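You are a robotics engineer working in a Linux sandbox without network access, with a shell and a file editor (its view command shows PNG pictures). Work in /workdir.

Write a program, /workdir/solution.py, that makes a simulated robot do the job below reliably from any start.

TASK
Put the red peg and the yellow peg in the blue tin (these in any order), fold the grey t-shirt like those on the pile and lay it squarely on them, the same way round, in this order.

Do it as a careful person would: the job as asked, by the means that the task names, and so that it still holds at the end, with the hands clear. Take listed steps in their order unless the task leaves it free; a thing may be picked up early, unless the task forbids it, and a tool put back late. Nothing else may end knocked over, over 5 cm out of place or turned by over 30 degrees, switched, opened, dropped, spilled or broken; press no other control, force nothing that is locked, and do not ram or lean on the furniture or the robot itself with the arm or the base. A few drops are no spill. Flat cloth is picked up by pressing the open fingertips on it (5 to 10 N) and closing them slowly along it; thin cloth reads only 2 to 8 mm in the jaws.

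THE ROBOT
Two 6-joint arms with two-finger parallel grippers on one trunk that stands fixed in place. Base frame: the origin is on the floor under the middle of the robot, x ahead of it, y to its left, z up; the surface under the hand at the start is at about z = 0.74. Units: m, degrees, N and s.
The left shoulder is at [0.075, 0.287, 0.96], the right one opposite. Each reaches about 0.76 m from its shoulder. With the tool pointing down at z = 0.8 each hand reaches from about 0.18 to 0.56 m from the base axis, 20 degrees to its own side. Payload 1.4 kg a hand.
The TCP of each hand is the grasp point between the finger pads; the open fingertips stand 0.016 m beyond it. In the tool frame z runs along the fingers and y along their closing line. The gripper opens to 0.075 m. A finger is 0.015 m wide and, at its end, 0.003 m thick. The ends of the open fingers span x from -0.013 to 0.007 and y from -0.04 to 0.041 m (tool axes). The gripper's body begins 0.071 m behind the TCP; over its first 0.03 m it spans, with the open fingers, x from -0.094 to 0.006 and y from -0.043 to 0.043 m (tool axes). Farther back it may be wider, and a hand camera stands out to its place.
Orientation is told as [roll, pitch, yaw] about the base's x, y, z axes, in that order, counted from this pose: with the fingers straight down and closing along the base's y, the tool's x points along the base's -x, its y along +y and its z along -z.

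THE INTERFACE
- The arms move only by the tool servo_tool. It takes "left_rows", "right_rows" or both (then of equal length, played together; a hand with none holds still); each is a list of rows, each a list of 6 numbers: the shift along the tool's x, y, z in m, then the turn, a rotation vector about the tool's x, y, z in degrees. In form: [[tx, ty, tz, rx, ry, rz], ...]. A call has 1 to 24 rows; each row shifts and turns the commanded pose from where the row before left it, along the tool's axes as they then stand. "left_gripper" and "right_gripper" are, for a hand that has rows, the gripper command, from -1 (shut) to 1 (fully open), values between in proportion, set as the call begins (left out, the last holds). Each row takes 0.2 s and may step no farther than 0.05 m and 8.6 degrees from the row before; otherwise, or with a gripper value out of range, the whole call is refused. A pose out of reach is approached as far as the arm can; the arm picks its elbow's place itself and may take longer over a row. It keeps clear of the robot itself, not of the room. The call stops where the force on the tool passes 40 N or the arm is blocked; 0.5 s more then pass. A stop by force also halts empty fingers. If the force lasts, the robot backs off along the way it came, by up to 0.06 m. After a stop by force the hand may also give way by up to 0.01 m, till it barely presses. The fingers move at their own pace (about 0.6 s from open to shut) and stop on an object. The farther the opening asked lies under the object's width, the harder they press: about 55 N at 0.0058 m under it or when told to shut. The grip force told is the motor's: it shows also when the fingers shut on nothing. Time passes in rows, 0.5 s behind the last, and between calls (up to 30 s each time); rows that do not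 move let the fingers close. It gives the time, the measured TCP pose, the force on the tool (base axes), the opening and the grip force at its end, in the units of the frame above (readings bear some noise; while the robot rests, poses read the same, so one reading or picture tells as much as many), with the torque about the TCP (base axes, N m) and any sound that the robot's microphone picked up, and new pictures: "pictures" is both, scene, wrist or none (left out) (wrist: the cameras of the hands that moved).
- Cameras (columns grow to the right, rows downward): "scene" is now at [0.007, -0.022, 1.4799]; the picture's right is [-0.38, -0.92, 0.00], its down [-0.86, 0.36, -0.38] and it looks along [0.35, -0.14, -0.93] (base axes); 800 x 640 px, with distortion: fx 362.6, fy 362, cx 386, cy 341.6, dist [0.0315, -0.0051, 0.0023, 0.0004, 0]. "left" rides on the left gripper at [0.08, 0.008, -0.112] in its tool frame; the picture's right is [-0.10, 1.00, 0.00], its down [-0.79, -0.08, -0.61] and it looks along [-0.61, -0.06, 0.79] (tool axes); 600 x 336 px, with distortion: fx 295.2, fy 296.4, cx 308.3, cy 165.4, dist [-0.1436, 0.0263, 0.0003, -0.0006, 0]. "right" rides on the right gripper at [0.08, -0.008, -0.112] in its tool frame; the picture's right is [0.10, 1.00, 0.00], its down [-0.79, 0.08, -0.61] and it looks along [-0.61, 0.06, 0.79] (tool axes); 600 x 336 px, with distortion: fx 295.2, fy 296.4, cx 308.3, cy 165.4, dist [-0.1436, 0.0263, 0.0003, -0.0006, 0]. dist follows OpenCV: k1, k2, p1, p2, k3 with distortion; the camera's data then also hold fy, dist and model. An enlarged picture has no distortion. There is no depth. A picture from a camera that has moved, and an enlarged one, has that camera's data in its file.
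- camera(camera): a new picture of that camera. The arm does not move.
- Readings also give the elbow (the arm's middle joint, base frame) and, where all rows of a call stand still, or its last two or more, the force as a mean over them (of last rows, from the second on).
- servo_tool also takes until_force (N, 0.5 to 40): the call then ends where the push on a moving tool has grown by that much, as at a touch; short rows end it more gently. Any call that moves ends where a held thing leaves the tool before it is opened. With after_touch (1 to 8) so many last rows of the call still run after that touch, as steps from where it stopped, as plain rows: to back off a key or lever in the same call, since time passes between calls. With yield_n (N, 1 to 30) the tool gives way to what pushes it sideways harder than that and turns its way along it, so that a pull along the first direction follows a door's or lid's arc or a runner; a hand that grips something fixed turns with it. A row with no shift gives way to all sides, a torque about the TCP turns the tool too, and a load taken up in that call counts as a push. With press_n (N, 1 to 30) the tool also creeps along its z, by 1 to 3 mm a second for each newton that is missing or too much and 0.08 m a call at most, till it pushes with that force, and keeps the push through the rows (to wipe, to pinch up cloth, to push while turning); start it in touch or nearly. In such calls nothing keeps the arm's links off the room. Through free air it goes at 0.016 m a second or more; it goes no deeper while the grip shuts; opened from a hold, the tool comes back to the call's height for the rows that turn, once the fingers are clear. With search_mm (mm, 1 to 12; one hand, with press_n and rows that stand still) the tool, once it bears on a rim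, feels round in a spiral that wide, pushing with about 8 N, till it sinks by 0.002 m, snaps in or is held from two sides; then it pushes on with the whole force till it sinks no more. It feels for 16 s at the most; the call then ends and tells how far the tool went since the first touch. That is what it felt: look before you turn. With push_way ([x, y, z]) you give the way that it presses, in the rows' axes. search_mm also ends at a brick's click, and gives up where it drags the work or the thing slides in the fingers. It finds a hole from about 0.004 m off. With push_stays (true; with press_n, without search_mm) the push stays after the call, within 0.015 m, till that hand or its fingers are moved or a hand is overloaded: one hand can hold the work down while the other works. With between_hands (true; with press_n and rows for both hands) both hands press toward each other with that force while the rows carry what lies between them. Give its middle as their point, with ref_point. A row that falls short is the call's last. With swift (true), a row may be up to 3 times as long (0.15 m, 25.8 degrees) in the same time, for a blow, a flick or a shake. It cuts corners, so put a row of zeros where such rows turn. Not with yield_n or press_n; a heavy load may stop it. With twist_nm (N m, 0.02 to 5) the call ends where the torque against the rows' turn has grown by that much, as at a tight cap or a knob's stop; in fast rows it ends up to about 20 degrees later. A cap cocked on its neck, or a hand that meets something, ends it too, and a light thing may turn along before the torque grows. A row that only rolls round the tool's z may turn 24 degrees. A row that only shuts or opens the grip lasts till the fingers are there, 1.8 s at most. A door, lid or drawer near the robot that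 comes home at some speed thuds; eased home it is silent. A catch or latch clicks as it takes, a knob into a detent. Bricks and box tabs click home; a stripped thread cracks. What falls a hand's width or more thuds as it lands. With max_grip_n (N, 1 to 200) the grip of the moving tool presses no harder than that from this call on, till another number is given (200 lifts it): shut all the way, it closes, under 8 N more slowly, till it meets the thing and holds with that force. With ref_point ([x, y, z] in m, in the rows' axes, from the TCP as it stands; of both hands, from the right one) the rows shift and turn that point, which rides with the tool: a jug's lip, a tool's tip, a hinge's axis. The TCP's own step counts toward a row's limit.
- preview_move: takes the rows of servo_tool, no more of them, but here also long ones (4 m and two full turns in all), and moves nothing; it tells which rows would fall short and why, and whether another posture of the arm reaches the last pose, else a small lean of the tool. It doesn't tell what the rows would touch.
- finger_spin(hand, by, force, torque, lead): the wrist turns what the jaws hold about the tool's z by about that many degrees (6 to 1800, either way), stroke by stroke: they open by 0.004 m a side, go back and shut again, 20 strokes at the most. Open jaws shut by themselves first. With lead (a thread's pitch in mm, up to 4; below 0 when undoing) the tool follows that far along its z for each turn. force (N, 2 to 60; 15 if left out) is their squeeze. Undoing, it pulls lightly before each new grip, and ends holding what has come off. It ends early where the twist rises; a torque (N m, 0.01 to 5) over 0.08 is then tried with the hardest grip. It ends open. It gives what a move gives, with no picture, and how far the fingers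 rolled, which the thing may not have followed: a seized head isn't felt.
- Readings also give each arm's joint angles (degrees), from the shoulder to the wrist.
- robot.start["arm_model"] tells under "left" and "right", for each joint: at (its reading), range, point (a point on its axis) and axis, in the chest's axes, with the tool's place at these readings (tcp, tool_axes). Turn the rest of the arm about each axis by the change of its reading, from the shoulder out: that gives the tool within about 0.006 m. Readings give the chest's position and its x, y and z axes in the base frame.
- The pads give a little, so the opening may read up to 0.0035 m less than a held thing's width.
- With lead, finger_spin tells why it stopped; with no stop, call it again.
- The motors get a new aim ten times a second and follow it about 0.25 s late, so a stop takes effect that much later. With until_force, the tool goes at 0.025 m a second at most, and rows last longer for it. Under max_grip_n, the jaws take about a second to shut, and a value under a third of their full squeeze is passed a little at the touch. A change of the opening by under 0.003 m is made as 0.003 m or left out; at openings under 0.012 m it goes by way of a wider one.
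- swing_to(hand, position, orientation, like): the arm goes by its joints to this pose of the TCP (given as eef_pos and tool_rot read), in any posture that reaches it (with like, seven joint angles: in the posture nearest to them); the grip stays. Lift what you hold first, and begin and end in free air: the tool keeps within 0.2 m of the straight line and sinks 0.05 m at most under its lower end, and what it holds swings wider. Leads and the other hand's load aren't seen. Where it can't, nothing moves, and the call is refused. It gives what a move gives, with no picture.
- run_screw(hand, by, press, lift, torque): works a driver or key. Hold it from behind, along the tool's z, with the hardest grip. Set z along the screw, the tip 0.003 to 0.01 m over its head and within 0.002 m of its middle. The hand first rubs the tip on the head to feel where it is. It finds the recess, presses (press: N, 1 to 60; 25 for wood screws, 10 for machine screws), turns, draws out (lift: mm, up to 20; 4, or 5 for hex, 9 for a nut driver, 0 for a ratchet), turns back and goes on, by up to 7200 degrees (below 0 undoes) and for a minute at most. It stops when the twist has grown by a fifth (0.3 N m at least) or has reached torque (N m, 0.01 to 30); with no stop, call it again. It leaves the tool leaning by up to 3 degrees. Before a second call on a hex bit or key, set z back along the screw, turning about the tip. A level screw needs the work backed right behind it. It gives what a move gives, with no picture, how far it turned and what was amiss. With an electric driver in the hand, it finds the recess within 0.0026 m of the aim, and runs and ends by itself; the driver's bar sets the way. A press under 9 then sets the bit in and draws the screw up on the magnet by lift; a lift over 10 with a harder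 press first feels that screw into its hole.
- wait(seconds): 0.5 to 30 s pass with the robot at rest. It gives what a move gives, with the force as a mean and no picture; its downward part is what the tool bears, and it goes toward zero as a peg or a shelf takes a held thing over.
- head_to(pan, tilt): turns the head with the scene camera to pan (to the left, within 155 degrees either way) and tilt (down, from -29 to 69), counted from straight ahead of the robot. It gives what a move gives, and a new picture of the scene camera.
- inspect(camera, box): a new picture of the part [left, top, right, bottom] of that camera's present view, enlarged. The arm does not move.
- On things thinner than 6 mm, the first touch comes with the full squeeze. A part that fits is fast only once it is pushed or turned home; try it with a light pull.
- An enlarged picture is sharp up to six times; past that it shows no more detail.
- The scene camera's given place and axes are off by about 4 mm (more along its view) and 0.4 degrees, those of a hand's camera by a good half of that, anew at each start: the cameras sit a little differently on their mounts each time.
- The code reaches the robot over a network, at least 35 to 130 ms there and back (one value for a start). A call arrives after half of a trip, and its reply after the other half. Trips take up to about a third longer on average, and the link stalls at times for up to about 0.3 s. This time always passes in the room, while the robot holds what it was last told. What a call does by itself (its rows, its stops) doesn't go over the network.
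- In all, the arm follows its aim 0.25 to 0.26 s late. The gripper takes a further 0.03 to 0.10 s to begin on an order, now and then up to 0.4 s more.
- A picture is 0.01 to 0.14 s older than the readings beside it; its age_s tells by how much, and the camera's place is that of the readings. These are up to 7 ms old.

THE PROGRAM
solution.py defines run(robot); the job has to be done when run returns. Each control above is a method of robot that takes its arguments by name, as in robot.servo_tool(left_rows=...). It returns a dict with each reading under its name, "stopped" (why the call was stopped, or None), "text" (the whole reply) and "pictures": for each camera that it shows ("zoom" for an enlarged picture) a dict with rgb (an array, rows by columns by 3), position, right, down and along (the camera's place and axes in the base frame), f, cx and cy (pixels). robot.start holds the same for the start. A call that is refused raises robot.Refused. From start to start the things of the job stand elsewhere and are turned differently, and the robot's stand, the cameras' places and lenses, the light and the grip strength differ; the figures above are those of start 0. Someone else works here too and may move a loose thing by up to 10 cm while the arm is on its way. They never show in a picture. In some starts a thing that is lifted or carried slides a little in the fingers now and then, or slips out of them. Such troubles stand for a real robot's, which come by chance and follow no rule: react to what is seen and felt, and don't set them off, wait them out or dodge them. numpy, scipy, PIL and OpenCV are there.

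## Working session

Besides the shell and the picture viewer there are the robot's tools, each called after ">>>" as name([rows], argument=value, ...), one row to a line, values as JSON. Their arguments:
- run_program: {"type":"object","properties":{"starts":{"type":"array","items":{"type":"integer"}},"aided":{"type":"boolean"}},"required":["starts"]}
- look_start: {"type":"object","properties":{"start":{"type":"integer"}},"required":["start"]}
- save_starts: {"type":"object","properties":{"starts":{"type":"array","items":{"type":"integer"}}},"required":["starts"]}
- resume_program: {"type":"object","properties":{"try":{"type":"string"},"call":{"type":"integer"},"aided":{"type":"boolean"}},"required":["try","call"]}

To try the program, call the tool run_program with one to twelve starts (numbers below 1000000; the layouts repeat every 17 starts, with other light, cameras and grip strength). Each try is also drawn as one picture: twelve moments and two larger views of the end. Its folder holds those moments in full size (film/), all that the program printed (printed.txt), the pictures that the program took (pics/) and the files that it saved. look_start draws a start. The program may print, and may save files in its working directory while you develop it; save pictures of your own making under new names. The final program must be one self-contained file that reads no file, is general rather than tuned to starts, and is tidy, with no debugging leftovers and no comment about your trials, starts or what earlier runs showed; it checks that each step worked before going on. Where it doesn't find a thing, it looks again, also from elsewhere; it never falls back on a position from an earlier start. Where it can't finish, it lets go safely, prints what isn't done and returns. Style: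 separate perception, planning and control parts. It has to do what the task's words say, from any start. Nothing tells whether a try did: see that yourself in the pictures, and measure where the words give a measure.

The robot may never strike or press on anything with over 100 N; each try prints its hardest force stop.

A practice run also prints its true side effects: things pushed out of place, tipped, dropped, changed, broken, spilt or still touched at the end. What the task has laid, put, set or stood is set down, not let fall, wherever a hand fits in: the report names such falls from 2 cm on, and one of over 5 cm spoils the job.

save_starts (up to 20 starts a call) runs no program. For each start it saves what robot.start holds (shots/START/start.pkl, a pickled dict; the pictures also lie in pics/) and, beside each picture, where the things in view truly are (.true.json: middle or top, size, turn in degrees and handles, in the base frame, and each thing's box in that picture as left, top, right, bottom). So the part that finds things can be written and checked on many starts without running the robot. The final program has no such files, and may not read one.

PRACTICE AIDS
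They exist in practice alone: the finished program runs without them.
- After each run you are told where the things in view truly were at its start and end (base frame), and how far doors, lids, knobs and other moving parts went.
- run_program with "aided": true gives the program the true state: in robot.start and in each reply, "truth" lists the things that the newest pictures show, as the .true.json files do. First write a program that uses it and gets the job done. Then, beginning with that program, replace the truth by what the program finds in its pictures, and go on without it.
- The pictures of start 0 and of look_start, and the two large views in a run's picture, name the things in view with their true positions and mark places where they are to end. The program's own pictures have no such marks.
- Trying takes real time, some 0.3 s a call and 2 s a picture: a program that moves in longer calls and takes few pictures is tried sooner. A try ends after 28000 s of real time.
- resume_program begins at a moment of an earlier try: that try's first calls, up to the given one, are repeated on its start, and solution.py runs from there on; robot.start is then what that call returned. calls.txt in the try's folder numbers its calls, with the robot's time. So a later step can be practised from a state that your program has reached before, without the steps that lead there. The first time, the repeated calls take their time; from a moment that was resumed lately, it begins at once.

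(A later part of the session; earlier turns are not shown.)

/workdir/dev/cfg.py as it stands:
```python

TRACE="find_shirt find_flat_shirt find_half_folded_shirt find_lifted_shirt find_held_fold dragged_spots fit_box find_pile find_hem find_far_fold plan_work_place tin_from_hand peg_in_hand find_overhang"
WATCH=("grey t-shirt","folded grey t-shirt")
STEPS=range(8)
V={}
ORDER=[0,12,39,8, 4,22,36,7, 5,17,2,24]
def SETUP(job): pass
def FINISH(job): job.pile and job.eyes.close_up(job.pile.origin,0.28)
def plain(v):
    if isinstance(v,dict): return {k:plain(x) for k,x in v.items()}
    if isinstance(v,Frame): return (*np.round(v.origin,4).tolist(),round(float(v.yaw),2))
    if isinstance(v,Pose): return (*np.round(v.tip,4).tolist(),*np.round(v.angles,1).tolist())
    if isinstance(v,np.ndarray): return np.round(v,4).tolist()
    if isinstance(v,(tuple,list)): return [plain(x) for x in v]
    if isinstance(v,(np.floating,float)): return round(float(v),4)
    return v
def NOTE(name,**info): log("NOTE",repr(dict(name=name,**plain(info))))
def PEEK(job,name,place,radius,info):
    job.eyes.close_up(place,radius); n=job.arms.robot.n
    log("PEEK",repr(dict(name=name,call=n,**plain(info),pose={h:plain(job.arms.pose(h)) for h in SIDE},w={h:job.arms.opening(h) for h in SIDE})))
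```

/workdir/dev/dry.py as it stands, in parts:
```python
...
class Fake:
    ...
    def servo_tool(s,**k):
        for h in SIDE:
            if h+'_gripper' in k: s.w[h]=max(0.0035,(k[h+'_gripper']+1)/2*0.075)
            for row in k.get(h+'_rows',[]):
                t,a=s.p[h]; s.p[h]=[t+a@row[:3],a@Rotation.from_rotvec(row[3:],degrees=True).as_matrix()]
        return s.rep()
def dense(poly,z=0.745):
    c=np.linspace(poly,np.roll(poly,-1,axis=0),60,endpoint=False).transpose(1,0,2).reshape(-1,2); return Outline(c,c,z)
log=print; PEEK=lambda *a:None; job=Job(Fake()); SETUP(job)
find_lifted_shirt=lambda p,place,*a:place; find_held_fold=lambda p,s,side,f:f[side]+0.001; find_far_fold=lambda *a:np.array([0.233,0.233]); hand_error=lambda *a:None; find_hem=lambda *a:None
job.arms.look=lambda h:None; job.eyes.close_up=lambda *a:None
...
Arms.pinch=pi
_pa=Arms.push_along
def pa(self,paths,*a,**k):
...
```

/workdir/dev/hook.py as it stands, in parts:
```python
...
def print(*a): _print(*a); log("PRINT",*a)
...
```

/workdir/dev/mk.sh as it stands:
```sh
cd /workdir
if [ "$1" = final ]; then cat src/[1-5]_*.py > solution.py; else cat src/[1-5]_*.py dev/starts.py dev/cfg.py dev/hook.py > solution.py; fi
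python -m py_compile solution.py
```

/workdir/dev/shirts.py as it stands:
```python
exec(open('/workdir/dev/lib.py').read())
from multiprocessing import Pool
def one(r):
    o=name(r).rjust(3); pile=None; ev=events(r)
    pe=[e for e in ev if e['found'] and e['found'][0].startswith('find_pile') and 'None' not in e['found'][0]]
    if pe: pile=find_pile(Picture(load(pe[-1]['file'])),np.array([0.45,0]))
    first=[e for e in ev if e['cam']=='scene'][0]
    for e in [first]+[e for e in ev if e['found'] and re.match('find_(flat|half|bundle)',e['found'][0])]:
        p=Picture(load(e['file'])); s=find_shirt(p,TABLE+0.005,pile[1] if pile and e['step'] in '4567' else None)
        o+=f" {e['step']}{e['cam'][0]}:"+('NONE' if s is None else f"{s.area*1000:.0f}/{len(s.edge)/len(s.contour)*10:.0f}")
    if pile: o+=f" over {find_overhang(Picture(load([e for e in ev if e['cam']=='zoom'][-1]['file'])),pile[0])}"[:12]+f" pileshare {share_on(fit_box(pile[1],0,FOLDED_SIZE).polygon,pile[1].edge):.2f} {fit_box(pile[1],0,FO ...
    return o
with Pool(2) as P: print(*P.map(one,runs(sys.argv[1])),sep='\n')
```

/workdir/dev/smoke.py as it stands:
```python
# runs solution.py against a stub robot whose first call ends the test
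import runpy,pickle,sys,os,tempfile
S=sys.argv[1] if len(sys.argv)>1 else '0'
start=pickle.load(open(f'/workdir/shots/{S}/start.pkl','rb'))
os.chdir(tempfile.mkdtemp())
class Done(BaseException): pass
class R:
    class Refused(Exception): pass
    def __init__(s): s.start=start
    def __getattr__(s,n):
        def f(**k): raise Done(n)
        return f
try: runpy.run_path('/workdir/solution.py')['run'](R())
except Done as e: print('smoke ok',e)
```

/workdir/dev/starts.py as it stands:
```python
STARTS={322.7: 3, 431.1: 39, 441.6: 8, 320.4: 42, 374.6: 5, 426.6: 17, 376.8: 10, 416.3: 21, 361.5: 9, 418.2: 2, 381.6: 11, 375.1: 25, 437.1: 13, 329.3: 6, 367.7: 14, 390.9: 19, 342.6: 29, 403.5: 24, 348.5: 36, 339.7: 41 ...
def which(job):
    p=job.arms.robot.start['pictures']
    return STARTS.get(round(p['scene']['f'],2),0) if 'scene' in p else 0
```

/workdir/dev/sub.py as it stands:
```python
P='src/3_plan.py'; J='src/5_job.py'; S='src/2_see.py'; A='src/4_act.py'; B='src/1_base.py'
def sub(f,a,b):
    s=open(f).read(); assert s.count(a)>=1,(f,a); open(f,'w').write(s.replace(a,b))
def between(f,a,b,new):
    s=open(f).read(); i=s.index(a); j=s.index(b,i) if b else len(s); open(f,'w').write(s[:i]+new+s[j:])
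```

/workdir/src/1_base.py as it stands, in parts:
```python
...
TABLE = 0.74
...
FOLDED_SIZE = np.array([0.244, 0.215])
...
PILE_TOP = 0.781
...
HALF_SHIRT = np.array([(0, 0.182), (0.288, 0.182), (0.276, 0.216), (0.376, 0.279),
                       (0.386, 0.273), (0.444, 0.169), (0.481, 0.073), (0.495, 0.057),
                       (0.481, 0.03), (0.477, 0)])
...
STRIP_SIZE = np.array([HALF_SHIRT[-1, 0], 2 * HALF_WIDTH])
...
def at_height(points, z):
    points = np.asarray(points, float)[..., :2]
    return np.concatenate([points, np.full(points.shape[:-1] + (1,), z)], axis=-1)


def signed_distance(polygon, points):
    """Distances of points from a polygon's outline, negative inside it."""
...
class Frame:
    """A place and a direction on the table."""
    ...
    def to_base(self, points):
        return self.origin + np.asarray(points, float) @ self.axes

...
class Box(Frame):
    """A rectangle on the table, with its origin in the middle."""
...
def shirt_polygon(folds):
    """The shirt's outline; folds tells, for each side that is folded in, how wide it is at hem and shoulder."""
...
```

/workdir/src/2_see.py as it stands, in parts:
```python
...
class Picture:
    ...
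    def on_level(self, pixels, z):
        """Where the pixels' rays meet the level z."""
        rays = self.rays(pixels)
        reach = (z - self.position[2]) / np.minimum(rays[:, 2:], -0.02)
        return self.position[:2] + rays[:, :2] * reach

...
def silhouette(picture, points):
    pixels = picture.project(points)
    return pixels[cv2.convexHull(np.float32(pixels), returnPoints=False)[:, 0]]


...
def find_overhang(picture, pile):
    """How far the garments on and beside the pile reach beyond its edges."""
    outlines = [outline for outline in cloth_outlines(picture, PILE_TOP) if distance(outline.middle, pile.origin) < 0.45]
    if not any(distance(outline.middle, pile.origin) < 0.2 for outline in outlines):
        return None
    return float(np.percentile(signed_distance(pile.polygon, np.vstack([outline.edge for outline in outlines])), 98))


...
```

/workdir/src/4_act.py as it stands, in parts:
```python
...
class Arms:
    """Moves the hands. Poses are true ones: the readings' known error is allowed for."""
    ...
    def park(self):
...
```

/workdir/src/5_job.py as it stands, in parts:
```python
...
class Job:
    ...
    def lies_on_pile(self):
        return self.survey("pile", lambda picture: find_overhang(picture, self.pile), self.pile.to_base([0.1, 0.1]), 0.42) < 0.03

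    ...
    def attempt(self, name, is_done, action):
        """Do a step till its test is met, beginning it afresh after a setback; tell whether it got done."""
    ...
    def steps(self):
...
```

View /workdir/tmp/a.png

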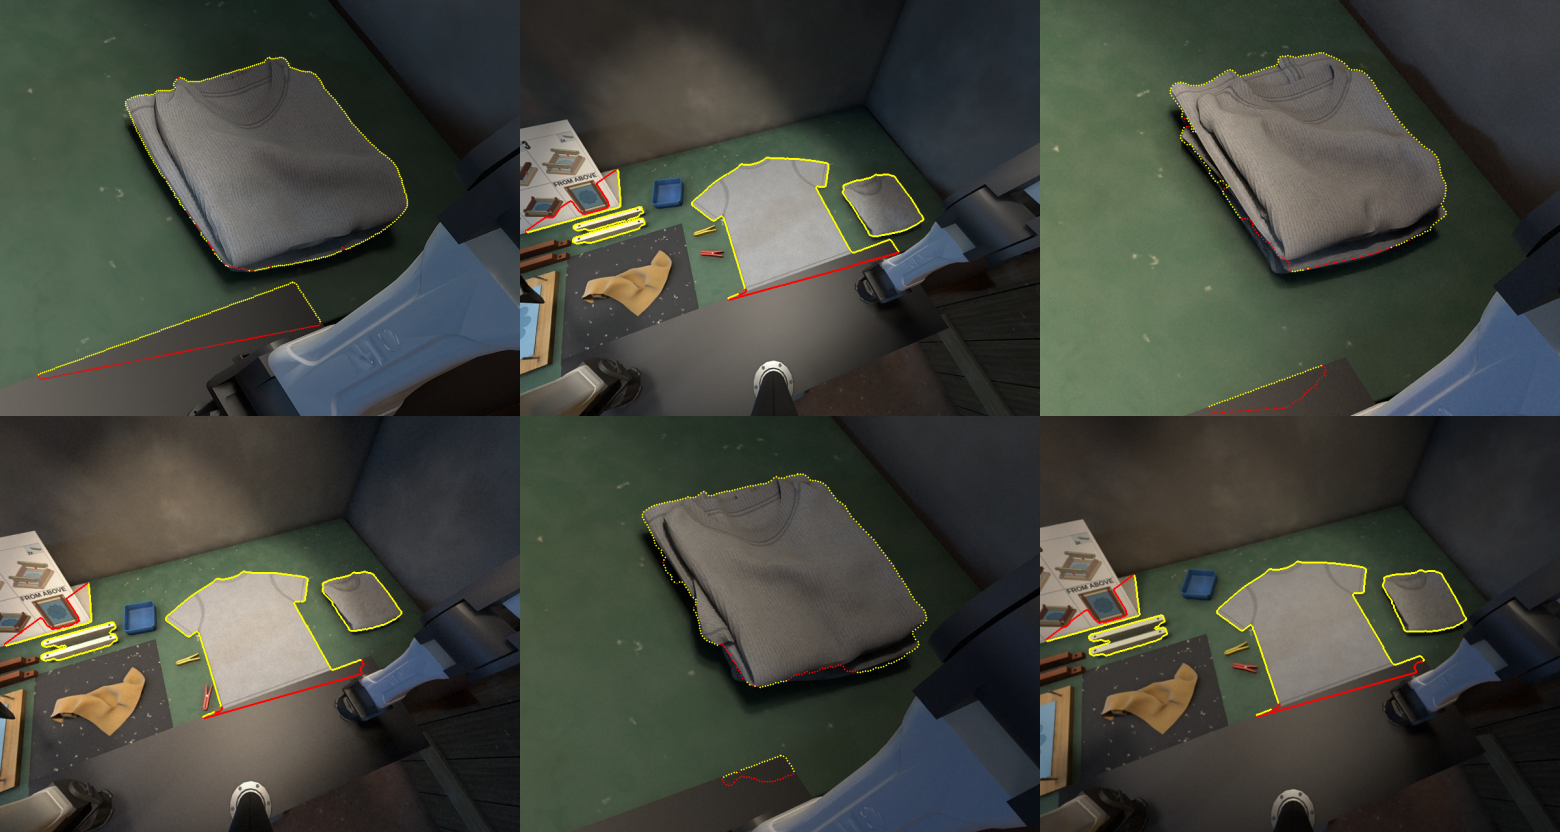

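```bash
cd /workdir && python - <<'E'
exec(open('dev/sub.py').read())
sub(S,'''    return float(np.percentile(signed_distance(pile.polygon, np.vstack([outline.edge for outline in outlines])), 98))
''','''    stack = np.vstack([at_height(pile.polygon, z) for z in (TABLE + 0.01, PILE_TOP + 0.015)])
    allowed = picture.on_level(silhouette(picture, stack), PILE_TOP)
    return float(np.percentile(signed_distance(allowed, np.vstack([outline.edge for outline in outlines])), 98))
''')
sub(J,'0.42) < 0.03','0.42) < 0.025')
s=open('dev/dry.py').read()
i=s.index('_pa=Arms.push_along')
s=s[:i]+'''state=dict(k=0,box=None)
_pa=Arms.push_along
def pa(self,paths,*a,**k):
    if state['k']==2:
        p=paths['right']; b=state['box']; state['box']=Box(b.origin+(p[-1].tip-p[0].tip)[:2],b.yaw,b.size)
    _pa(self,paths,*a,**k)
Arms.push_along=pa
def shape():
    k=state['k']
    if k==0: return dense(Frame(np.array([x0,yc]),0.).to_base(shirt_polygon({})))
    if k==1: return dense(job.shirt.to_base(shirt_polygon({"left":[0.1,0.107]})))
    if k==2:
        state['box']=b=state['box'] or Box(job.shirt.to_base([0.2385,0]),job.shirt.yaw,STRIP_SIZE)
        half=np.vstack([(0,0.1),(0.468,0.107),HALF_SHIRT[6:]]); return dense(b.to_base(np.vstack([half,half[-2::-1]*[1,-1]])-[0.2385,0]))
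    return dense((job.bundle if job.bundle.size[0]<0.4 else Box(np.array([0.39,-0.05]),178,FOLDED_SIZE)).polygon)
def survey(name,finder,place=None,radius=0):
    job.arms.park()
    if name=='flat shirt': return Frame(np.array([x0,yc]),0.),shape()
    if name=='half-folded shirt': return job.shirt,shape(),np.array([0.1,0.107])
    if name=='shirt': return shape()
    if radius==0.42: return 0.3*(state['k']<4)
    if name=='pile': b=Box(np.array([x0+0.125,yc-0.37]),-10.,FOLDED_SIZE); return b,dense(b.polygon)
job.survey=survey
_lg=Arms.let_go
def lg(self,*a,**k): state['k']+=1; _lg(self,*a,**k)
Arms.let_go=lg
for i,st in enumerate(job.steps()):
    if i>=2: print('==',st[0]); print(job.attempt(*st))
'''
s=s.replace("hand_error=lambda *a:None","hand_error=lambda *a:np.array([0.002,0,0,1,0,0.]); find_trailing_corner=lambda p,e,q:e+[0,0.01]").replace("max(0.0035,","max(0.0045,")
open('dev/dry.py','w').write(s)
E
python dev/shirts.py '045_start*' | grep -o "^...\|over [^ ]*"| tr '\n' ' '; python dev/dry.py 7 -0.13 0.284 2>&1 | cut -c1-330 | tail -42
```

```text
  0 over 0.0061   2 over None   4   5 over 0.0045   7 over 0.0135   8 over 0.0263  12 over 0.0512  17 over 0.0075  22 over 0.0070  24 over 0.0075  36 over 0.0089  39 over 0.0070    PINCH l [0.59  0.041 0.748] [-68.  35.  -4.] 0.9
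   l [0.59 0.04 0.75](-68, 35, -4)!1
   PINCH r [ 0.59  -0.141  0.748] [73. 29.  4.] 3.3
   r [ 0.59 -0.14  0.75](73, 29, 4)!3
   l [0.58 0.04 0.79](-70, 31, 1) [0.59 0.04 0.88](-70, 35, 5) [0.6  0.04 0.96](-70, 38, 16)
   r [ 0.58 -0.14  0.79](70, 31, -1) [ 0.59 -0.14  0.88](70, 31, -5) [ 0.6  -0.14  0.96](70, 34, -12)
   l [0.54 0.04 0.93](-70, 30, 8) [0.47 0.04 0.89](-75, 29, 11) [0.41 0.04 0.84](-80, 28, 13) [0.36 0.04 0.79](-85, 26, 16) [0.34 0.04 0.76](-90, 25, 18)
   r [ 0.54 -0.14  0.93](70, 30, -8) [ 0.47 -0.14  0.89](75, 29, -10) [ 0.41 -0.14  0.84](80, 27, -13) [ 0.36 -0.14  0.79](85, 26, -15) [ 0.34 -0.14  0.76](90, 25, -18)
   l [0.3  0.04 0.76](-90, 25, 18) [0.3  0.04 0.82](-90, 25, 18)
   r [ 0.3  -0.14  0.76](90, 25, -18) [ 0.3  -0.14  0.82](90, 25, -18)
True
== turn it round
   l [0.47 0.02 0.76](-78, 10, 0)
   r [ 0.31 -0.12  0.76](-21, 10, 0)
   l [0.45 0.04 0.76](-56, 10, 0) [0.42 0.05 0.76](-35, 10, 0) [0.39 0.05 0.76](-13, 10, 0) [0.36 0.03 0.76](8, 10, 0)
   r [ 0.35 -0.15  0.76](1, 10, 0) [ 0.4  -0.16  0.76](22, 10, 0) [ 0.45 -0.16  0.76](44, 10, 0) [ 0.5  -0.15  0.76](65, 10, 0)
   l [0.36 0.03 0.76](8, 10, 0) [0.36 0.03 0.82](8, 10, 0)
   r [ 0.5  -0.15  0.76](65, 10, 0) [ 0.5  -0.15  0.82](65, 10, 0)
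   l [0.51 0.01 0.76](-77, 12, 4)
   r [ 0.35 -0.13  0.76](-22, 10, 0)
   l [0.48 0.04 0.76](-55, 10, 0) [0.44 0.05 0.76](-34, 10, 0) [0.4  0.05 0.76](-12, 10, 0) [0.36 0.03 0.76](9, 10, 0)
   r [ 0.38 -0.16  0.76](-1, 10, 0) [ 0.42 -0.17  0.76](21, 10, 0) [ 0.46 -0.17  0.76](42, 10, 0) [ 0.5  -0.15  0.76](64, 10, 0)
   l [0.36 0.03 0.76](9, 10, 0) [0.36 0.03 0.82](9, 10, 0)
   r [ 0.5  -0.15  0.76](64, 10, 0) [ 0.5  -0.15  0.82](64, 10, 0)
True
== bring it beside the pile
   r [ 0.46 -0.08  0.76](26, 52, 0)
   r [ 0.59 -0.22  0.76](26, 52, 0) [ 0.73 -0.35  0.76](21, 52, 0)
   r [ 0.73 -0.35  0.77](21, 52, 0) [ 0.73 -0.35  0.83](21, 54, 0)
True
== lay it squarely on the pile
   PINCH r [ 0.572 -0.399  0.748] [-59.  10.   8.] 0.0
   r [ 0.57 -0.4   0.75](-59, 10, 8)
   r [ 0.55 -0.41  0.8 ](-59, 13, 7) [ 0.47 -0.44  0.84](-59, 16, 7)
NOTE {'name': 'trail', 'expected': [0.721, -0.3101], 'corner': [0.721, -0.3001], 'yaw': -4.1881, 'held': [0.4669, -0.4407], 'hand': [0.4669, -0.4407, 0.8351]}
NOTE {'name': 'seen', 'yaw': -2.433}
NOTE {'name': 'trail', 'expected': [0.623, -0.3503], 'corner': [0.623, -0.3403], 'yaw': 2.8041, 'held': [0.3867, -0.5108], 'hand': [0.3867, -0.5108, 0.8661]}
NOTE {'name': 'seen', 'yaw': 4.4306}
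   r [ 0.31 -0.57  0.85](-59, 23, 8) [ 0.3  -0.58  0.8 ](-59, 25, 8)
NOTE {'name': 'end', 'yaw': 4.0392}
   r [ 0.29 -0.58  0.81](-59, 25, 8) [ 0.29 -0.58  0.87](-59, 25, 8)
True
```

```bash
cd /workdir && sh dev/mk.sh && python dev/smoke.py 7
```

```text
smoke ok servo_tool
```

>>> run_program(starts=[0,12,39,8,4,22,36,7,5,17,2,24], aided=true)

```text
start 0: the program ran to its end; ended at 465 s after 260 calls; force stops 0; side effects: none; picture: runs/046_start0/film.png
truly, at the start (base frame, m): red peg middle [0.343, 0.074, 0.748], turned -112.0 degrees; peg tin top [0.628, 0.171, 0.744], turned -102.0 degrees; yellow peg middle [0.43, 0.079, 0.748], turned -90.0 degrees; grey t-shirt middle [0.444, -0.18, 0.742], its own corners (two of the hem, then the upper outer ends) [[0.184, -0.362, 0.742], [0.184, 0.002, 0.743], [0.571, 0.095, 0.743], [0.571, -0.455, 0.743]], the middle of its top edge [0.668, -0.18, 0.742], 100% lying open; hessian middle [0.332, 0.334, 0.759], its own corners [[0.314, 0.443, 0.743], [0.346, 0.346, 0.743], [0.417, 0.236, 0.743], [0.229, 0.319, 0.743]], 35% lying open; folded grey t-shirt middle [0.317, -0.538, 0.771], turned -91.0 degrees
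truly, at the end (base frame, m): red peg middle [0.629, 0.195, 0.752], turned -10.0 degrees; peg tin top [0.629, 0.171, 0.744], turned -102.0 degrees; yellow peg middle [0.625, 0.164, 0.752], turned -8.0 degrees; grey t-shirt middle [0.317, -0.533, 0.794], its own corners (two of the hem, then the upper outer ends) [[0.451, -0.494, 0.789], [0.451, -0.576, 0.787], [0.278, -0.524, 0.789], [0.314, -0.453, 0.79]], the middle of its top edge [0.423, -0.538, 0.788], 29% lying open; hessian middle [0.332, 0.334, 0.759], its own corners [[0.314, 0.443, 0.743], [0.346, 0.346, 0.743], [0.417, 0.236, 0.743], [0.229, 0.319, 0.743]], 35% lying open; folded grey t-shirt middle [0.317, -0.538, 0.771], turned -91.0 degrees; folded grey t-shirt middle [0.326, -0.547, 0.75], turned -93.0 degrees; short fence middle [0.53, 0.37, 0.758], turned -90.0 degrees; long fence middle [0.495, 0.635, 0.759], turned -90.0 degrees; short fence middle [0.58, 0.37, 0.758], turned -90.0 degrees; long fence middle [0.545, 0.635, 0.758], turned -90.0 degrees
While trying to lay it squarely on the pile: the shirt is not where it was seen.
While trying to lay it squarely on the pile: the shirt is not where it was seen.
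While trying to lay it squarely on the pile: the shirt is not where it was seen.
While trying to lay it squarely on the pile: the shirt is not where it was seen.
While trying to lay it squarely on the pile: the shirt is not where it was seen.
GAVE UP lay it squarely on the pile

start 12: the program ran to its end; ended at 366 s after 228 calls; force stops 0; side effects: none; picture: runs/046_start12/film.png
truly, at the start (base frame, m): red peg middle [0.316, 0.176, 0.748], turned -164.0 degrees; peg tin top [0.668, 0.206, 0.744], turned -114.0 degrees; yellow peg middle [0.539, 0.223, 0.748], turned -51.0 degrees; grey t-shirt middle [0.444, -0.13, 0.742], its own corners (two of the hem, then the upper outer ends) [[0.184, -0.312, 0.742], [0.184, 0.052, 0.743], [0.571, 0.145, 0.743], [0.571, -0.405, 0.743]], the middle of its top edge [0.668, -0.13, 0.742], 100% lying open; hessian middle [0.332, 0.384, 0.759], its own corners [[0.314, 0.493, 0.743], [0.346, 0.396, 0.743], [0.417, 0.286, 0.743], [0.229, 0.369, 0.743]], 35% lying open; long fence middle [0.495, 0.685, 0.759], turned -90.0 degrees; long fence middle [0.545, 0.685, 0.758], turned -90.0 degrees; short fence middle [0.53, 0.42, 0.758], turned -90.0 degrees; short fence middle [0.58, 0.42, 0.758], turned -90.0 degrees
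truly, at the end (base frame, m): red peg middle [0.685, 0.219, 0.752], turned 122.0 degrees; peg tin top [0.668, 0.206, 0.744], turned -114.0 degrees; yellow peg middle [0.664, 0.187, 0.752], turned -28.0 degrees; grey t-shirt middle [0.333, -0.514, 0.793], its own corners (two of the hem, then the upper outer ends) [[0.453, -0.447, 0.791], [0.469, -0.519, 0.792], [0.325, -0.519, 0.789], [0.266, -0.405, 0.766]], the middle of its top edge [0.438, -0.513, 0.789], 30% lying open; hessian middle [0.332, 0.384, 0.759], its own corners [[0.314, 0.493, 0.743], [0.346, 0.396, 0.743], [0.417, 0.286, 0.743], [0.229, 0.369, 0.743]], 35% lying open; folded grey t-shirt middle [0.341, -0.513, 0.771], turned -79.0 degrees; folded grey t-shirt middle [0.355, -0.512, 0.75], turned -82.0 degrees; short fence middle [0.53, 0.42, 0.758], turned -90.0 degrees; short fence middle [0.58, 0.42, 0.758], turned -90.0 degrees; long fence middle [0.495, 0.685, 0.759], turned -90.0 degrees

start 39: the program ran to its end; ended at 381 s after 225 calls; force stops 0; side effects: none; picture: runs/046_start39/film.png
truly, at the start (base frame, m): red peg middle [0.237, 0.036, 0.748], turned -25.0 degrees; peg tin top [0.586, 0.18, 0.744], turned -97.0 degrees; yellow peg middle [0.376, 0.063, 0.748], turned -90.0 degrees; grey t-shirt middle [0.444, -0.18, 0.742], its own corners (two of the hem, then the upper outer ends) [[0.184, -0.362, 0.742], [0.184, 0.002, 0.743], [0.571, 0.095, 0.743], [0.571, -0.455, 0.743]], the middle of its top edge [0.668, -0.18, 0.742], 100% lying open; hessian middle [0.332, 0.334, 0.759], its own corners [[0.314, 0.443, 0.743], [0.346, 0.346, 0.743], [0.417, 0.236, 0.743], [0.229, 0.319, 0.743]], 35% lying open; blue tin middle [0.586, 0.18, 0.757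], turned -97.0 degrees; short fence middle [0.53, 0.37, 0.758], turned -90.0 degrees; short fence middle [0.58, 0.37, 0.758], turned -90.0 degrees
truly, at the end (base frame, m): red peg middle [0.588, 0.196, 0.752], turned -2.0 degrees; peg tin top [0.586, 0.18, 0.744], turned -97.0 degrees; yellow peg middle [0.587, 0.168, 0.752], turned -10.0 degrees; grey t-shirt middle [0.389, -0.568, 0.792], its own corners (two of the hem, then the upper outer ends) [[0.526, -0.523, 0.785], [0.525, -0.603, 0.791], [0.366, -0.553, 0.793], [0.368, -0.455, 0.774]], the middle of its top edge [0.489, -0.581, 0.788], 30% lying open; hessian middle [0.332, 0.334, 0.759], its own corners [[0.314, 0.443, 0.743], [0.346, 0.346, 0.743], [0.417, 0.236, 0.743], [0.229, 0.319, 0.743]], 35% lying open; short fence middle [0.53, 0.37, 0.758], turned -90.0 degrees; folded grey t-shirt middle [0.39, -0.578, 0.771], turned -89.0 degrees; folded grey t-shirt middle [0.4, -0.586, 0.75], turned -92.0 degrees; long fence middle [0.495, 0.635, 0.759], turned -90.0 degrees; short fence middle [0.58, 0.37, 0.758], turned -90.0 degrees; long fence middle [0.545, 0.635, 0.758], turned -90.0 degrees

start 8: the program ran to its end; ended at 424 s after 248 calls; force stops 0; side effects: red peg was let fall 3 cm into its place; picture: runs/046_start8/film.png
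truly, at the start (base frame, m): red peg middle [0.429, 0.123, 0.748], turned -99.0 degrees; peg tin top [0.797, 0.155, 0.744], turned -57.0 degrees; yellow peg middle [0.501, 0.135, 0.748], turned -89.0 degrees; grey t-shirt middle [0.544, -0.13, 0.742], its own corners (two of the hem, then the upper outer ends) [[0.284, -0.312, 0.742], [0.284, 0.052, 0.743], [0.671, 0.145, 0.743], [0.671, -0.405, 0.743]], the middle of its top edge [0.768, -0.13, 0.742], 100% lying open; hessian middle [0.432, 0.384, 0.759], its own corners [[0.414, 0.493, 0.743], [0.446, 0.396, 0.743], [0.517, 0.286, 0.743], [0.329, 0.369, 0.743]], 35% lying open
truly, at the end (base frame, m): red peg middle [0.785, 0.159, 0.752], turned -13.0 degrees; peg tin top [0.797, 0.155, 0.744], turned -57.0 degrees; yellow peg middle [0.781, 0.136, 0.752], turned -28.0 degrees; grey t-shirt middle [0.407, -0.472, 0.792], its own corners (two of the hem, then the upper outer ends) [[0.547, -0.455, 0.791], [0.539, -0.524, 0.791], [0.401, -0.421, 0.8], [0.398, -0.355, 0.771]], the middle of its top edge [0.511, -0.492, 0.788], 28% lying open; hessian middle [0.432, 0.384, 0.759], its own corners [[0.414, 0.493, 0.743], [0.446, 0.396, 0.743], [0.517, 0.286, 0.743], [0.329, 0.369, 0.743]], 35% lying open; folded grey t-shirt middle [0.411, -0.484, 0.771], turned -96.0 degrees; folded grey t-shirt middle [0.419, -0.498, 0.75], turned -98.0 degrees
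While trying to fold its shoulders over: the shirt slipped out of the right hand.

start 4: the program ran to its end; ended at 376 s after 214 calls; force stops 0; side effects: none; picture: runs/046_start4/film.png
truly, at the start (base frame, m): red peg middle [0.332, 0.068, 0.748], turned -30.0 degrees; peg tin top [0.622, 0.171, 0.744], turned -95.0 degrees; yellow peg middle [0.44, 0.09, 0.748], turned -89.0 degrees; grey t-shirt middle [0.444, -0.18, 0.742], its own corners (two of the hem, then the upper outer ends) [[0.184, -0.362, 0.742], [0.184, 0.002, 0.743], [0.571, 0.095, 0.743], [0.571, -0.455, 0.743]], the middle of its top edge [0.668, -0.18, 0.742], 100% lying open; hessian middle [0.332, 0.334, 0.759], its own corners [[0.314, 0.443, 0.743], [0.346, 0.346, 0.743], [0.417, 0.236, 0.743], [0.229, 0.319, 0.743]], 35% lying open; blue tin middle [0.622, 0.171, 0.757], turned -95.0 degrees; short fence middle [0.53, 0.37, 0.758], turned -90.0 degrees; short fence middle [0.58, 0.37, 0.758], turned -90.0 degrees
truly, at the end (base frame, m): red peg middle [0.626, 0.186, 0.752], turned -7.0 degrees; peg tin top [0.622, 0.17, 0.744], turned -95.0 degrees; yellow peg middle [0.623, 0.156, 0.752], turned -5.0 degrees; grey t-shirt middle [0.382, -0.57, 0.793], its own corners (two of the hem, then the upper outer ends) [[0.514, -0.537, 0.789], [0.514, -0.614, 0.79], [0.368, -0.556, 0.796], [0.368, -0.558, 0.786]], the middle of its top edge [0.491, -0.574, 0.789], 29% lying open; hessian middle [0.332, 0.334, 0.759], its own corners [[0.314, 0.443, 0.743], [0.346, 0.346, 0.743], [0.417, 0.236, 0.743], [0.229, 0.319, 0.743]], 35% lying open; short fence middle [0.53, 0.37, 0.758], turned -90.0 degrees; folded grey t-shirt middle [0.383, -0.571, 0.771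], turned -89.0 degrees; folded grey t-shirt middle [0.393, -0.578, 0.75], turned -92.0 degrees; long fence middle [0.495, 0.635, 0.759], turned -90.0 degrees; short fence middle [0.58, 0.37, 0.758], turned -90.0 degrees; long fence middle [0.545, 0.635, 0.758], turned -90.0 degrees

start 22: the program ran to its end; ended at 381 s after 215 calls; force stops 0; side effects: none; picture: runs/046_start22/film.png
truly, at the start (base frame, m): red peg middle [0.237, 0.036, 0.748], turned -25.0 degrees; peg tin top [0.586, 0.18, 0.744], turned -97.0 degrees; yellow peg middle [0.376, 0.063, 0.748], turned -90.0 degrees; grey t-shirt middle [0.444, -0.18, 0.742], its own corners (two of the hem, then the upper outer ends) [[0.184, -0.362, 0.742], [0.184, 0.002, 0.743], [0.571, 0.095, 0.743], [0.571, -0.455, 0.743]], the middle of its top edge [0.668, -0.18, 0.742], 100% lying open; hessian middle [0.332, 0.334, 0.759], its own corners [[0.314, 0.443, 0.743], [0.346, 0.346, 0.743], [0.417, 0.236, 0.743], [0.229, 0.319, 0.743]], 35% lying open; blue tin middle [0.586, 0.18, 0.757], turned -97.0 degrees; short fence middle [0.53, 0.37, 0.758], turned -90.0 degrees; short fence middle [0.58, 0.37, 0.758], turned -90.0 degrees; folded grey t-shirt middle [0.39, -0.578, 0.771], turned -89.0 degrees; folded grey t-shirt middle [0.4, -0.586, 0.75], turned -92.0 degrees
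truly, at the end (base frame, m): red peg middle [0.587, 0.195, 0.752], turned -3.0 degrees; peg tin top [0.592, 0.177, 0.744], turned -96.0 degrees; yellow peg middle [0.581, 0.167, 0.752], turned -4.0 degrees; grey t-shirt middle [0.396, -0.567, 0.792], its own corners (two of the hem, then the upper outer ends) [[0.53, -0.514, 0.773], [0.532, -0.604, 0.785], [0.394, -0.538, 0.799], [0.408, -0.584, 0.792]], the middle of its top edge [0.497, -0.571, 0.789], 29% lying open; hessian middle [0.332, 0.334, 0.759], its own corners [[0.314, 0.443, 0.743], [0.346, 0.346, 0.743], [0.417, 0.236, 0.743], [0.229, 0.319, 0.743]], 35% lying open; folded grey t-shirt middle [0.39, -0.578, 0.771], turned -89.0 degrees; short fence middle [0.53, 0.37, 0.758], turned -90.0 degrees; folded grey t-shirt middle [0.4, -0.586, 0.75], turned -92.0 degrees; long fence middle [0.495, 0.635, 0.759], turned -90.0 degrees; short fence middle [0.58, 0.37, 0.758], turned -90.0 degrees; long fence middle [0.545, 0.635, 0.758], turned -90.0 degrees

start 36: the program ran to its end; ended at 366 s after 219 calls; force stops 0; side effects: none; picture: runs/046_start36/film.png
truly, at the start (base frame, m): red peg middle [0.373, 0.106, 0.748], turned -114.0 degrees; peg tin top [0.744, 0.129, 0.744], turned -102.0 degrees; yellow peg middle [0.466, 0.129, 0.748], turned -73.0 degrees; grey t-shirt middle [0.494, -0.13, 0.742], its own corners (two of the hem, then the upper outer ends) [[0.234, -0.312, 0.742], [0.234, 0.052, 0.743], [0.621, 0.145, 0.743], [0.621, -0.405, 0.743]], the middle of its top edge [0.718, -0.13, 0.742], 100% lying open; hessian middle [0.382, 0.384, 0.759], its own corners [[0.364, 0.493, 0.743], [0.396, 0.396, 0.743], [0.467, 0.286, 0.743], [0.279, 0.369,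 0.743]], 35% lying open; short fence middle [0.58, 0.42, 0.758], turned -90.0 degrees; folded grey t-shirt middle [0.404, -0.501, 0.771], turned -93.0 degrees; folded grey t-shirt middle [0.413, -0.512, 0.75], turned -96.0 degrees; long fence middle [0.545, 0.685, 0.759], turned -90.0 degrees
truly, at the end (base frame, m): red peg middle [0.761, 0.153, 0.752], turned -3.0 degrees; peg tin top [0.744, 0.129, 0.744], turned -102.0 degrees; yellow peg middle [0.754, 0.122, 0.752], turned -13.0 degrees; grey t-shirt middle [0.41, -0.488, 0.792], its own corners (two of the hem, then the upper outer ends) [[0.545, -0.477, 0.783], [0.547, -0.546, 0.776], [0.379, -0.489, 0.789], [0.377, -0.378, 0.778]], the middle of its top edge [0.511, -0.503, 0.788], 30% lying open; hessian middle [0.382, 0.384, 0.759], its own corners [[0.364, 0.493, 0.743], [0.396, 0.396, 0.743], [0.467, 0.286, 0.743], [0.279, 0.369, 0.743]], 35% lying open; folded grey t-shirt middle [0.404, -0.501, 0.771], turned -93.0 degrees; folded grey t-shirt middle [0.413, -0.512, 0.75], turned -96.0 degrees; short fence middle [0.58, 0.42, 0.758], turned -90.0 degrees

start 7: the program ran to its end; ended at 371 s after 214 calls; force stops 0; side effects: none; picture: runs/046_start7/film.png
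truly, at the start (base frame, m): red peg middle [0.335, 0.014, 0.748], turned -121.0 degrees; peg tin top [0.688, 0.079, 0.744], turned -115.0 degrees; yellow peg middle [0.402, 0.022, 0.748], turned -86.0 degrees; grey t-shirt middle [0.444, -0.23, 0.742], its own corners (two of the hem, then the upper outer ends) [[0.184, -0.412, 0.742], [0.184, -0.048, 0.743], [0.571, 0.045, 0.743], [0.571, -0.505, 0.743]], the middle of its top edge [0.668, -0.23, 0.742], 100% lying open; long fence middle [0.495, 0.585, 0.759], turned -90.0 degrees; hessian middle [0.332, 0.284, 0.759], its own corners [[0.314, 0.393, 0.743], [0.346, 0.296, 0.743], [0.417, 0.186, 0.743], [0.229, 0.269, 0.743]], 35% lying open; long fence middle [0.545, 0.585, 0.758], turned -90.0 degrees; short fence middle [0.53, 0.32, 0.758], turned -90.0 degrees; short fence middle [0.58, 0.32, 0.758], turned -90.0 degrees; casting frame leaflet middle [0.734, 0.505, 0.873], turned -90.0 degrees; folded grey t-shirt middle [0.359, -0.607, 0.771], turned -99.0 degrees; folded grey t-shirt middle [0.367, -0.623, 0.75], turned -101.0 degrees
truly, at the end (base frame, m): red peg middle [0.694, 0.097, 0.752], turned -33.0 degrees; peg tin top [0.688, 0.079, 0.744], turned -115.0 degrees; yellow peg middle [0.686, 0.061, 0.752], turned -30.0 degrees; grey t-shirt middle [0.359, -0.594, 0.793], its own corners (two of the hem, then the upper outer ends) [[0.5, -0.576, 0.789], [0.488, -0.651, 0.788], [0.36, -0.587, 0.786], [0.314, -0.541, 0.79]], the middle of its top edge [0.456, -0.619, 0.788], 30% lying open; hessian middle [0.333, 0.284, 0.759], its own corners [[0.315, 0.394, 0.743], [0.346, 0.296, 0.743], [0.417, 0.186, 0.743], [0.229, 0.268, 0.743]], 35% lying open; folded grey t-shirt middle [0.359, -0.607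, 0.771], turned -99.0 degrees; folded grey t-shirt middle [0.367, -0.623, 0.75], turned -101.0 degrees; long fence middle [0.495, 0.585, 0.759], turned -90.0 degrees; short fence middle [0.53, 0.32, 0.758], turned -90.0 degrees; long fence middle [0.545, 0.585, 0.758], turned -90.0 degrees; short fence middle [0.58, 0.32, 0.758], turned -90.0 degrees

start 5: the program ran to its end; ended at 359 s after 214 calls; force stops 0; side effects: none; picture: runs/046_start5/film.png
truly, at the start (base frame, m): red peg middle [0.237, 0.036, 0.748], turned -25.0 degrees; peg tin top [0.586, 0.18, 0.744], turned -97.0 degrees; yellow peg middle [0.376, 0.063, 0.748], turned -90.0 degrees; grey t-shirt middle [0.444, -0.18, 0.742], its own corners (two of the hem, then the upper outer ends) [[0.184, -0.362, 0.742], [0.184, 0.002, 0.743], [0.571, 0.095, 0.743], [0.571, -0.455, 0.743]], the middle of its top edge [0.668, -0.18, 0.742], 100% lying open; hessian middle [0.332, 0.334, 0.759], its own corners [[0.314, 0.443, 0.743], [0.346, 0.346, 0.743], [0.417, 0.236, 0.743], [0.229, 0.319, 0.743]], 35% lying open; blue tin middle [0.586, 0.18, 0.757], turned -97.0 degrees; short fence middle [0.53, 0.37, 0.758], turned -90.0 degrees; short fence middle [0.58, 0.37, 0.758], turned -90.0 degrees; folded grey t-shirt middle [0.39, -0.578, 0.771], turned -89.0 degrees
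truly, at the end (base frame, m): red peg middle [0.583, 0.204, 0.752], turned -4.0 degrees; peg tin top [0.581, 0.18, 0.744], turned -98.0 degrees; yellow peg middle [0.588, 0.166, 0.752], turned -3.0 degrees; grey t-shirt middle [0.394, -0.574, 0.794], its own corners (two of the hem, then the upper outer ends) [[0.527, -0.541, 0.789], [0.518, -0.609, 0.793], [0.374, -0.665, 0.802], [0.383, -0.497, 0.795]], the middle of its top edge [0.496, -0.588, 0.788], 28% lying open; hessian middle [0.332, 0.334, 0.759], its own corners [[0.314, 0.443, 0.743], [0.346, 0.346, 0.743], [0.417, 0.236, 0.743], [0.229, 0.319, 0.743]], 35% lying open; short fence middle [0.53, 0.37, 0.758], turned -90.0 degrees; folded grey t-shirt middle [0.39, -0.578, 0.771], turned -89.0 degrees; folded grey t-shirt middle [0.4, -0.586, 0.75], turned -92.0 degrees; long fence middle [0.495, 0.635, 0.759], turned -90.0 degrees; short fence middle [0.58, 0.37, 0.758], turned -90.0 degrees; long fence middle [0.545, 0.635, 0.758], turned -90.0 degrees

start 17: the program ran to its end; ended at 449 s after 276 calls; force stops 0; side effects: none; picture: runs/046_start17/film.png
truly, at the start (base frame, m): red peg middle [0.343, 0.074, 0.748], turned -112.0 degrees; peg tin top [0.628, 0.171, 0.744], turned -102.0 degrees; yellow peg middle [0.43, 0.079, 0.748], turned -90.0 degrees; grey t-shirt middle [0.444, -0.18, 0.742], its own corners (two of the hem, then the upper outer ends) [[0.184, -0.362, 0.742], [0.184, 0.002, 0.743], [0.571, 0.095, 0.743], [0.571, -0.455, 0.743]], the middle of its top edge [0.668, -0.18, 0.742], 100% lying open; hessian middle [0.332, 0.334, 0.759], its own corners [[0.314, 0.443, 0.743], [0.346, 0.346, 0.743], [0.417, 0.236, 0.743], [0.229, 0.319, 0.743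]], 35% lying open; blue tin middle [0.628, 0.171, 0.757], turned -102.0 degrees; short fence middle [0.53, 0.37, 0.758], turned -90.0 degrees; short fence middle [0.58, 0.37, 0.758], turned -90.0 degrees; folded grey t-shirt middle [0.317, -0.538, 0.771], turned -91.0 degrees
truly, at the end (base frame, m): red peg middle [0.626, 0.196, 0.752], turned -11.0 degrees; peg tin top [0.627, 0.171, 0.744], turned -102.0 degrees; yellow peg middle [0.625, 0.166, 0.752], turned -8.0 degrees; grey t-shirt middle [0.316, -0.538, 0.793], its own corners (two of the hem, then the upper outer ends) [[0.444, -0.502, 0.788], [0.439, -0.585, 0.793], [0.281, -0.552, 0.788], [0.325, -0.506, 0.795]], the middle of its top edge [0.425, -0.556, 0.788], 31% lying open; hessian middle [0.332, 0.334, 0.759], its own corners [[0.314, 0.443, 0.743], [0.346, 0.346, 0.743], [0.417, 0.236, 0.743], [0.229, 0.319, 0.743]], 35% lying open; folded grey t-shirt middle [0.317, -0.538, 0.771], turned -91.0 degrees; folded grey t-shirt middle [0.326, -0.547, 0.75], turned -93.0 degrees; short fence middle [0.53, 0.37, 0.758], turned -90.0 degrees; long fence middle [0.495, 0.635, 0.759], turned -90.0 degrees; short fence middle [0.58, 0.37, 0.758], turned -90.0 degrees; long fence middle [0.545, 0.635, 0.758], turned -90.0 degrees
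While trying to lay it squarely on the pile: the right hand did not get where it was sent.
While trying to lay it squarely on the pile: the right hand did not get where it was sent.
While trying to lay it squarely on the pile: the right hand did not get where it was sent.
While trying to lay it squarely on the pile: the right hand did not get where it was sent.
While trying to lay it squarely on the pile: the right hand did not get where it was sent.
GAVE UP lay it squarely on the pile

start 2: the program ran to its end; ended at 455 s after 268 calls; force stops 0; side effects: none; picture: runs/046_start2/film.png
truly, at the start (base frame, m): red peg middle [0.373, 0.106, 0.748], turned -114.0 degrees; peg tin top [0.744, 0.129, 0.744], turned -102.0 degrees; yellow peg middle [0.466, 0.129, 0.748], turned -73.0 degrees; grey t-shirt middle [0.494, -0.13, 0.742], its own corners (two of the hem, then the upper outer ends) [[0.234, -0.312, 0.742], [0.234, 0.052, 0.743], [0.621, 0.145, 0.743], [0.621, -0.405, 0.743]], the middle of its top edge [0.718, -0.13, 0.742], 100% lying open; hessian middle [0.382, 0.384, 0.759], its own corners [[0.364, 0.493, 0.743], [0.396, 0.396, 0.743], [0.467, 0.286, 0.743], [0.279, 0.369, 0.743]], 35% lying open; folded grey t-shirt middle [0.404, -0.501, 0.771], turned -93.0 degrees
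truly, at the end (base frame, m): red peg middle [0.753, 0.149, 0.752], turned -13.0 degrees; peg tin top [0.744, 0.129, 0.744], turned -102.0 degrees; yellow peg middle [0.738, 0.12, 0.752], turned -13.0 degrees; grey t-shirt middle [0.406, -0.48, 0.791], its own corners (two of the hem, then the upper outer ends) [[0.543, -0.457, 0.789], [0.545, -0.53, 0.779], [0.39, -0.46, 0.795], [0.382, -0.362, 0.741]], the middle of its top edge [0.506, -0.5, 0.788], 29% lying open; hessian middle [0.382, 0.384, 0.759], its own corners [[0.364, 0.493, 0.743], [0.396, 0.396, 0.743], [0.467, 0.286, 0.743], [0.279, 0.369, 0.743]], 35% lying open; folded grey t-shirt middle [0.404, -0.501, 0.771], turned -93.0 degrees; folded grey t-shirt middle [0.413, -0.512, 0.75], turned -96.0 degrees; short fence middle [0.58, 0.42, 0.758], turned -90.0 degrees
While trying to lay it squarely on the pile: the right hand did not get where it was sent.
While trying to lay it squarely on the pile: the shirt is not where it was seen.
While trying to lay it squarely on the pile: the shirt is not where it was seen.
While trying to lay it squarely on the pile: the shirt is not where it was seen.
While trying to lay it squarely on the pile: the shirt is not where it was seen.
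GAVE UP lay it squarely on the pile

start 24: the program ran to its end; ended at 373 s after 215 calls; force stops 0; side effects: none; picture: runs/046_start24/film.png
truly, at the start (base frame, m): red peg middle [0.335, 0.014, 0.748], turned -121.0 degrees; peg tin top [0.688, 0.079, 0.744], turned -115.0 degrees; yellow peg middle [0.402, 0.022, 0.748], turned -86.0 degrees; grey t-shirt middle [0.444, -0.23, 0.742], its own corners (two of the hem, then the upper outer ends) [[0.184, -0.412, 0.742], [0.184, -0.048, 0.743], [0.571, 0.045, 0.743], [0.571, -0.505, 0.743]], the middle of its top edge [0.668, -0.23, 0.742], 100% lying open; long fence middle [0.495, 0.585, 0.759], turned -90.0 degrees; hessian middle [0.332, 0.284, 0.759], its own corners [[0.314, 0.393, 0.743], [0.346, 0.296, 0.743], [0.417, 0.186, 0.743], [0.229, 0.269, 0.743]], 35% lying open; long fence middle [0.545, 0.585, 0.758], turned -90.0 degrees; short fence middle [0.53, 0.32, 0.758], turned -90.0 degrees; short fence middle [0.58, 0.32, 0.758], turned -90.0 degrees; casting frame leaflet middle [0.734, 0.505, 0.873], turned -90.0 degrees
truly, at the end (base frame, m): red peg middle [0.695, 0.097, 0.752], turned -25.0 degrees; peg tin top [0.688, 0.079, 0.744], turned -115.0 degrees; yellow peg middle [0.683, 0.067, 0.752], turned -28.0 degrees; grey t-shirt middle [0.356, -0.595, 0.793], its own corners (two of the hem, then the upper outer ends) [[0.498, -0.578, 0.786], [0.487, -0.656, 0.796], [0.333, -0.659, 0.791], [0.353, -0.486, 0.781]], the middle of its top edge [0.454, -0.614, 0.787], 29% lying open; hessian middle [0.333, 0.284, 0.759], its own corners [[0.315, 0.394, 0.743], [0.346, 0.296, 0.743], [0.417, 0.186, 0.743], [0.229, 0.266, 0.743]], 34% lying open; folded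 grey t-shirt middle [0.359, -0.607, 0.771], turned -99.0 degrees; folded grey t-shirt middle [0.367, -0.623, 0.75], turned -101.0 degrees; long fence middle [0.495, 0.585, 0.759], turned -90.0 degrees; short fence middle [0.53, 0.32, 0.758], turned -90.0 degrees; long fence middle [0.545, 0.585, 0.758], turned -90.0 degrees; short fence middle [0.58, 0.32, 0.758], turned -90.0 degrees
```

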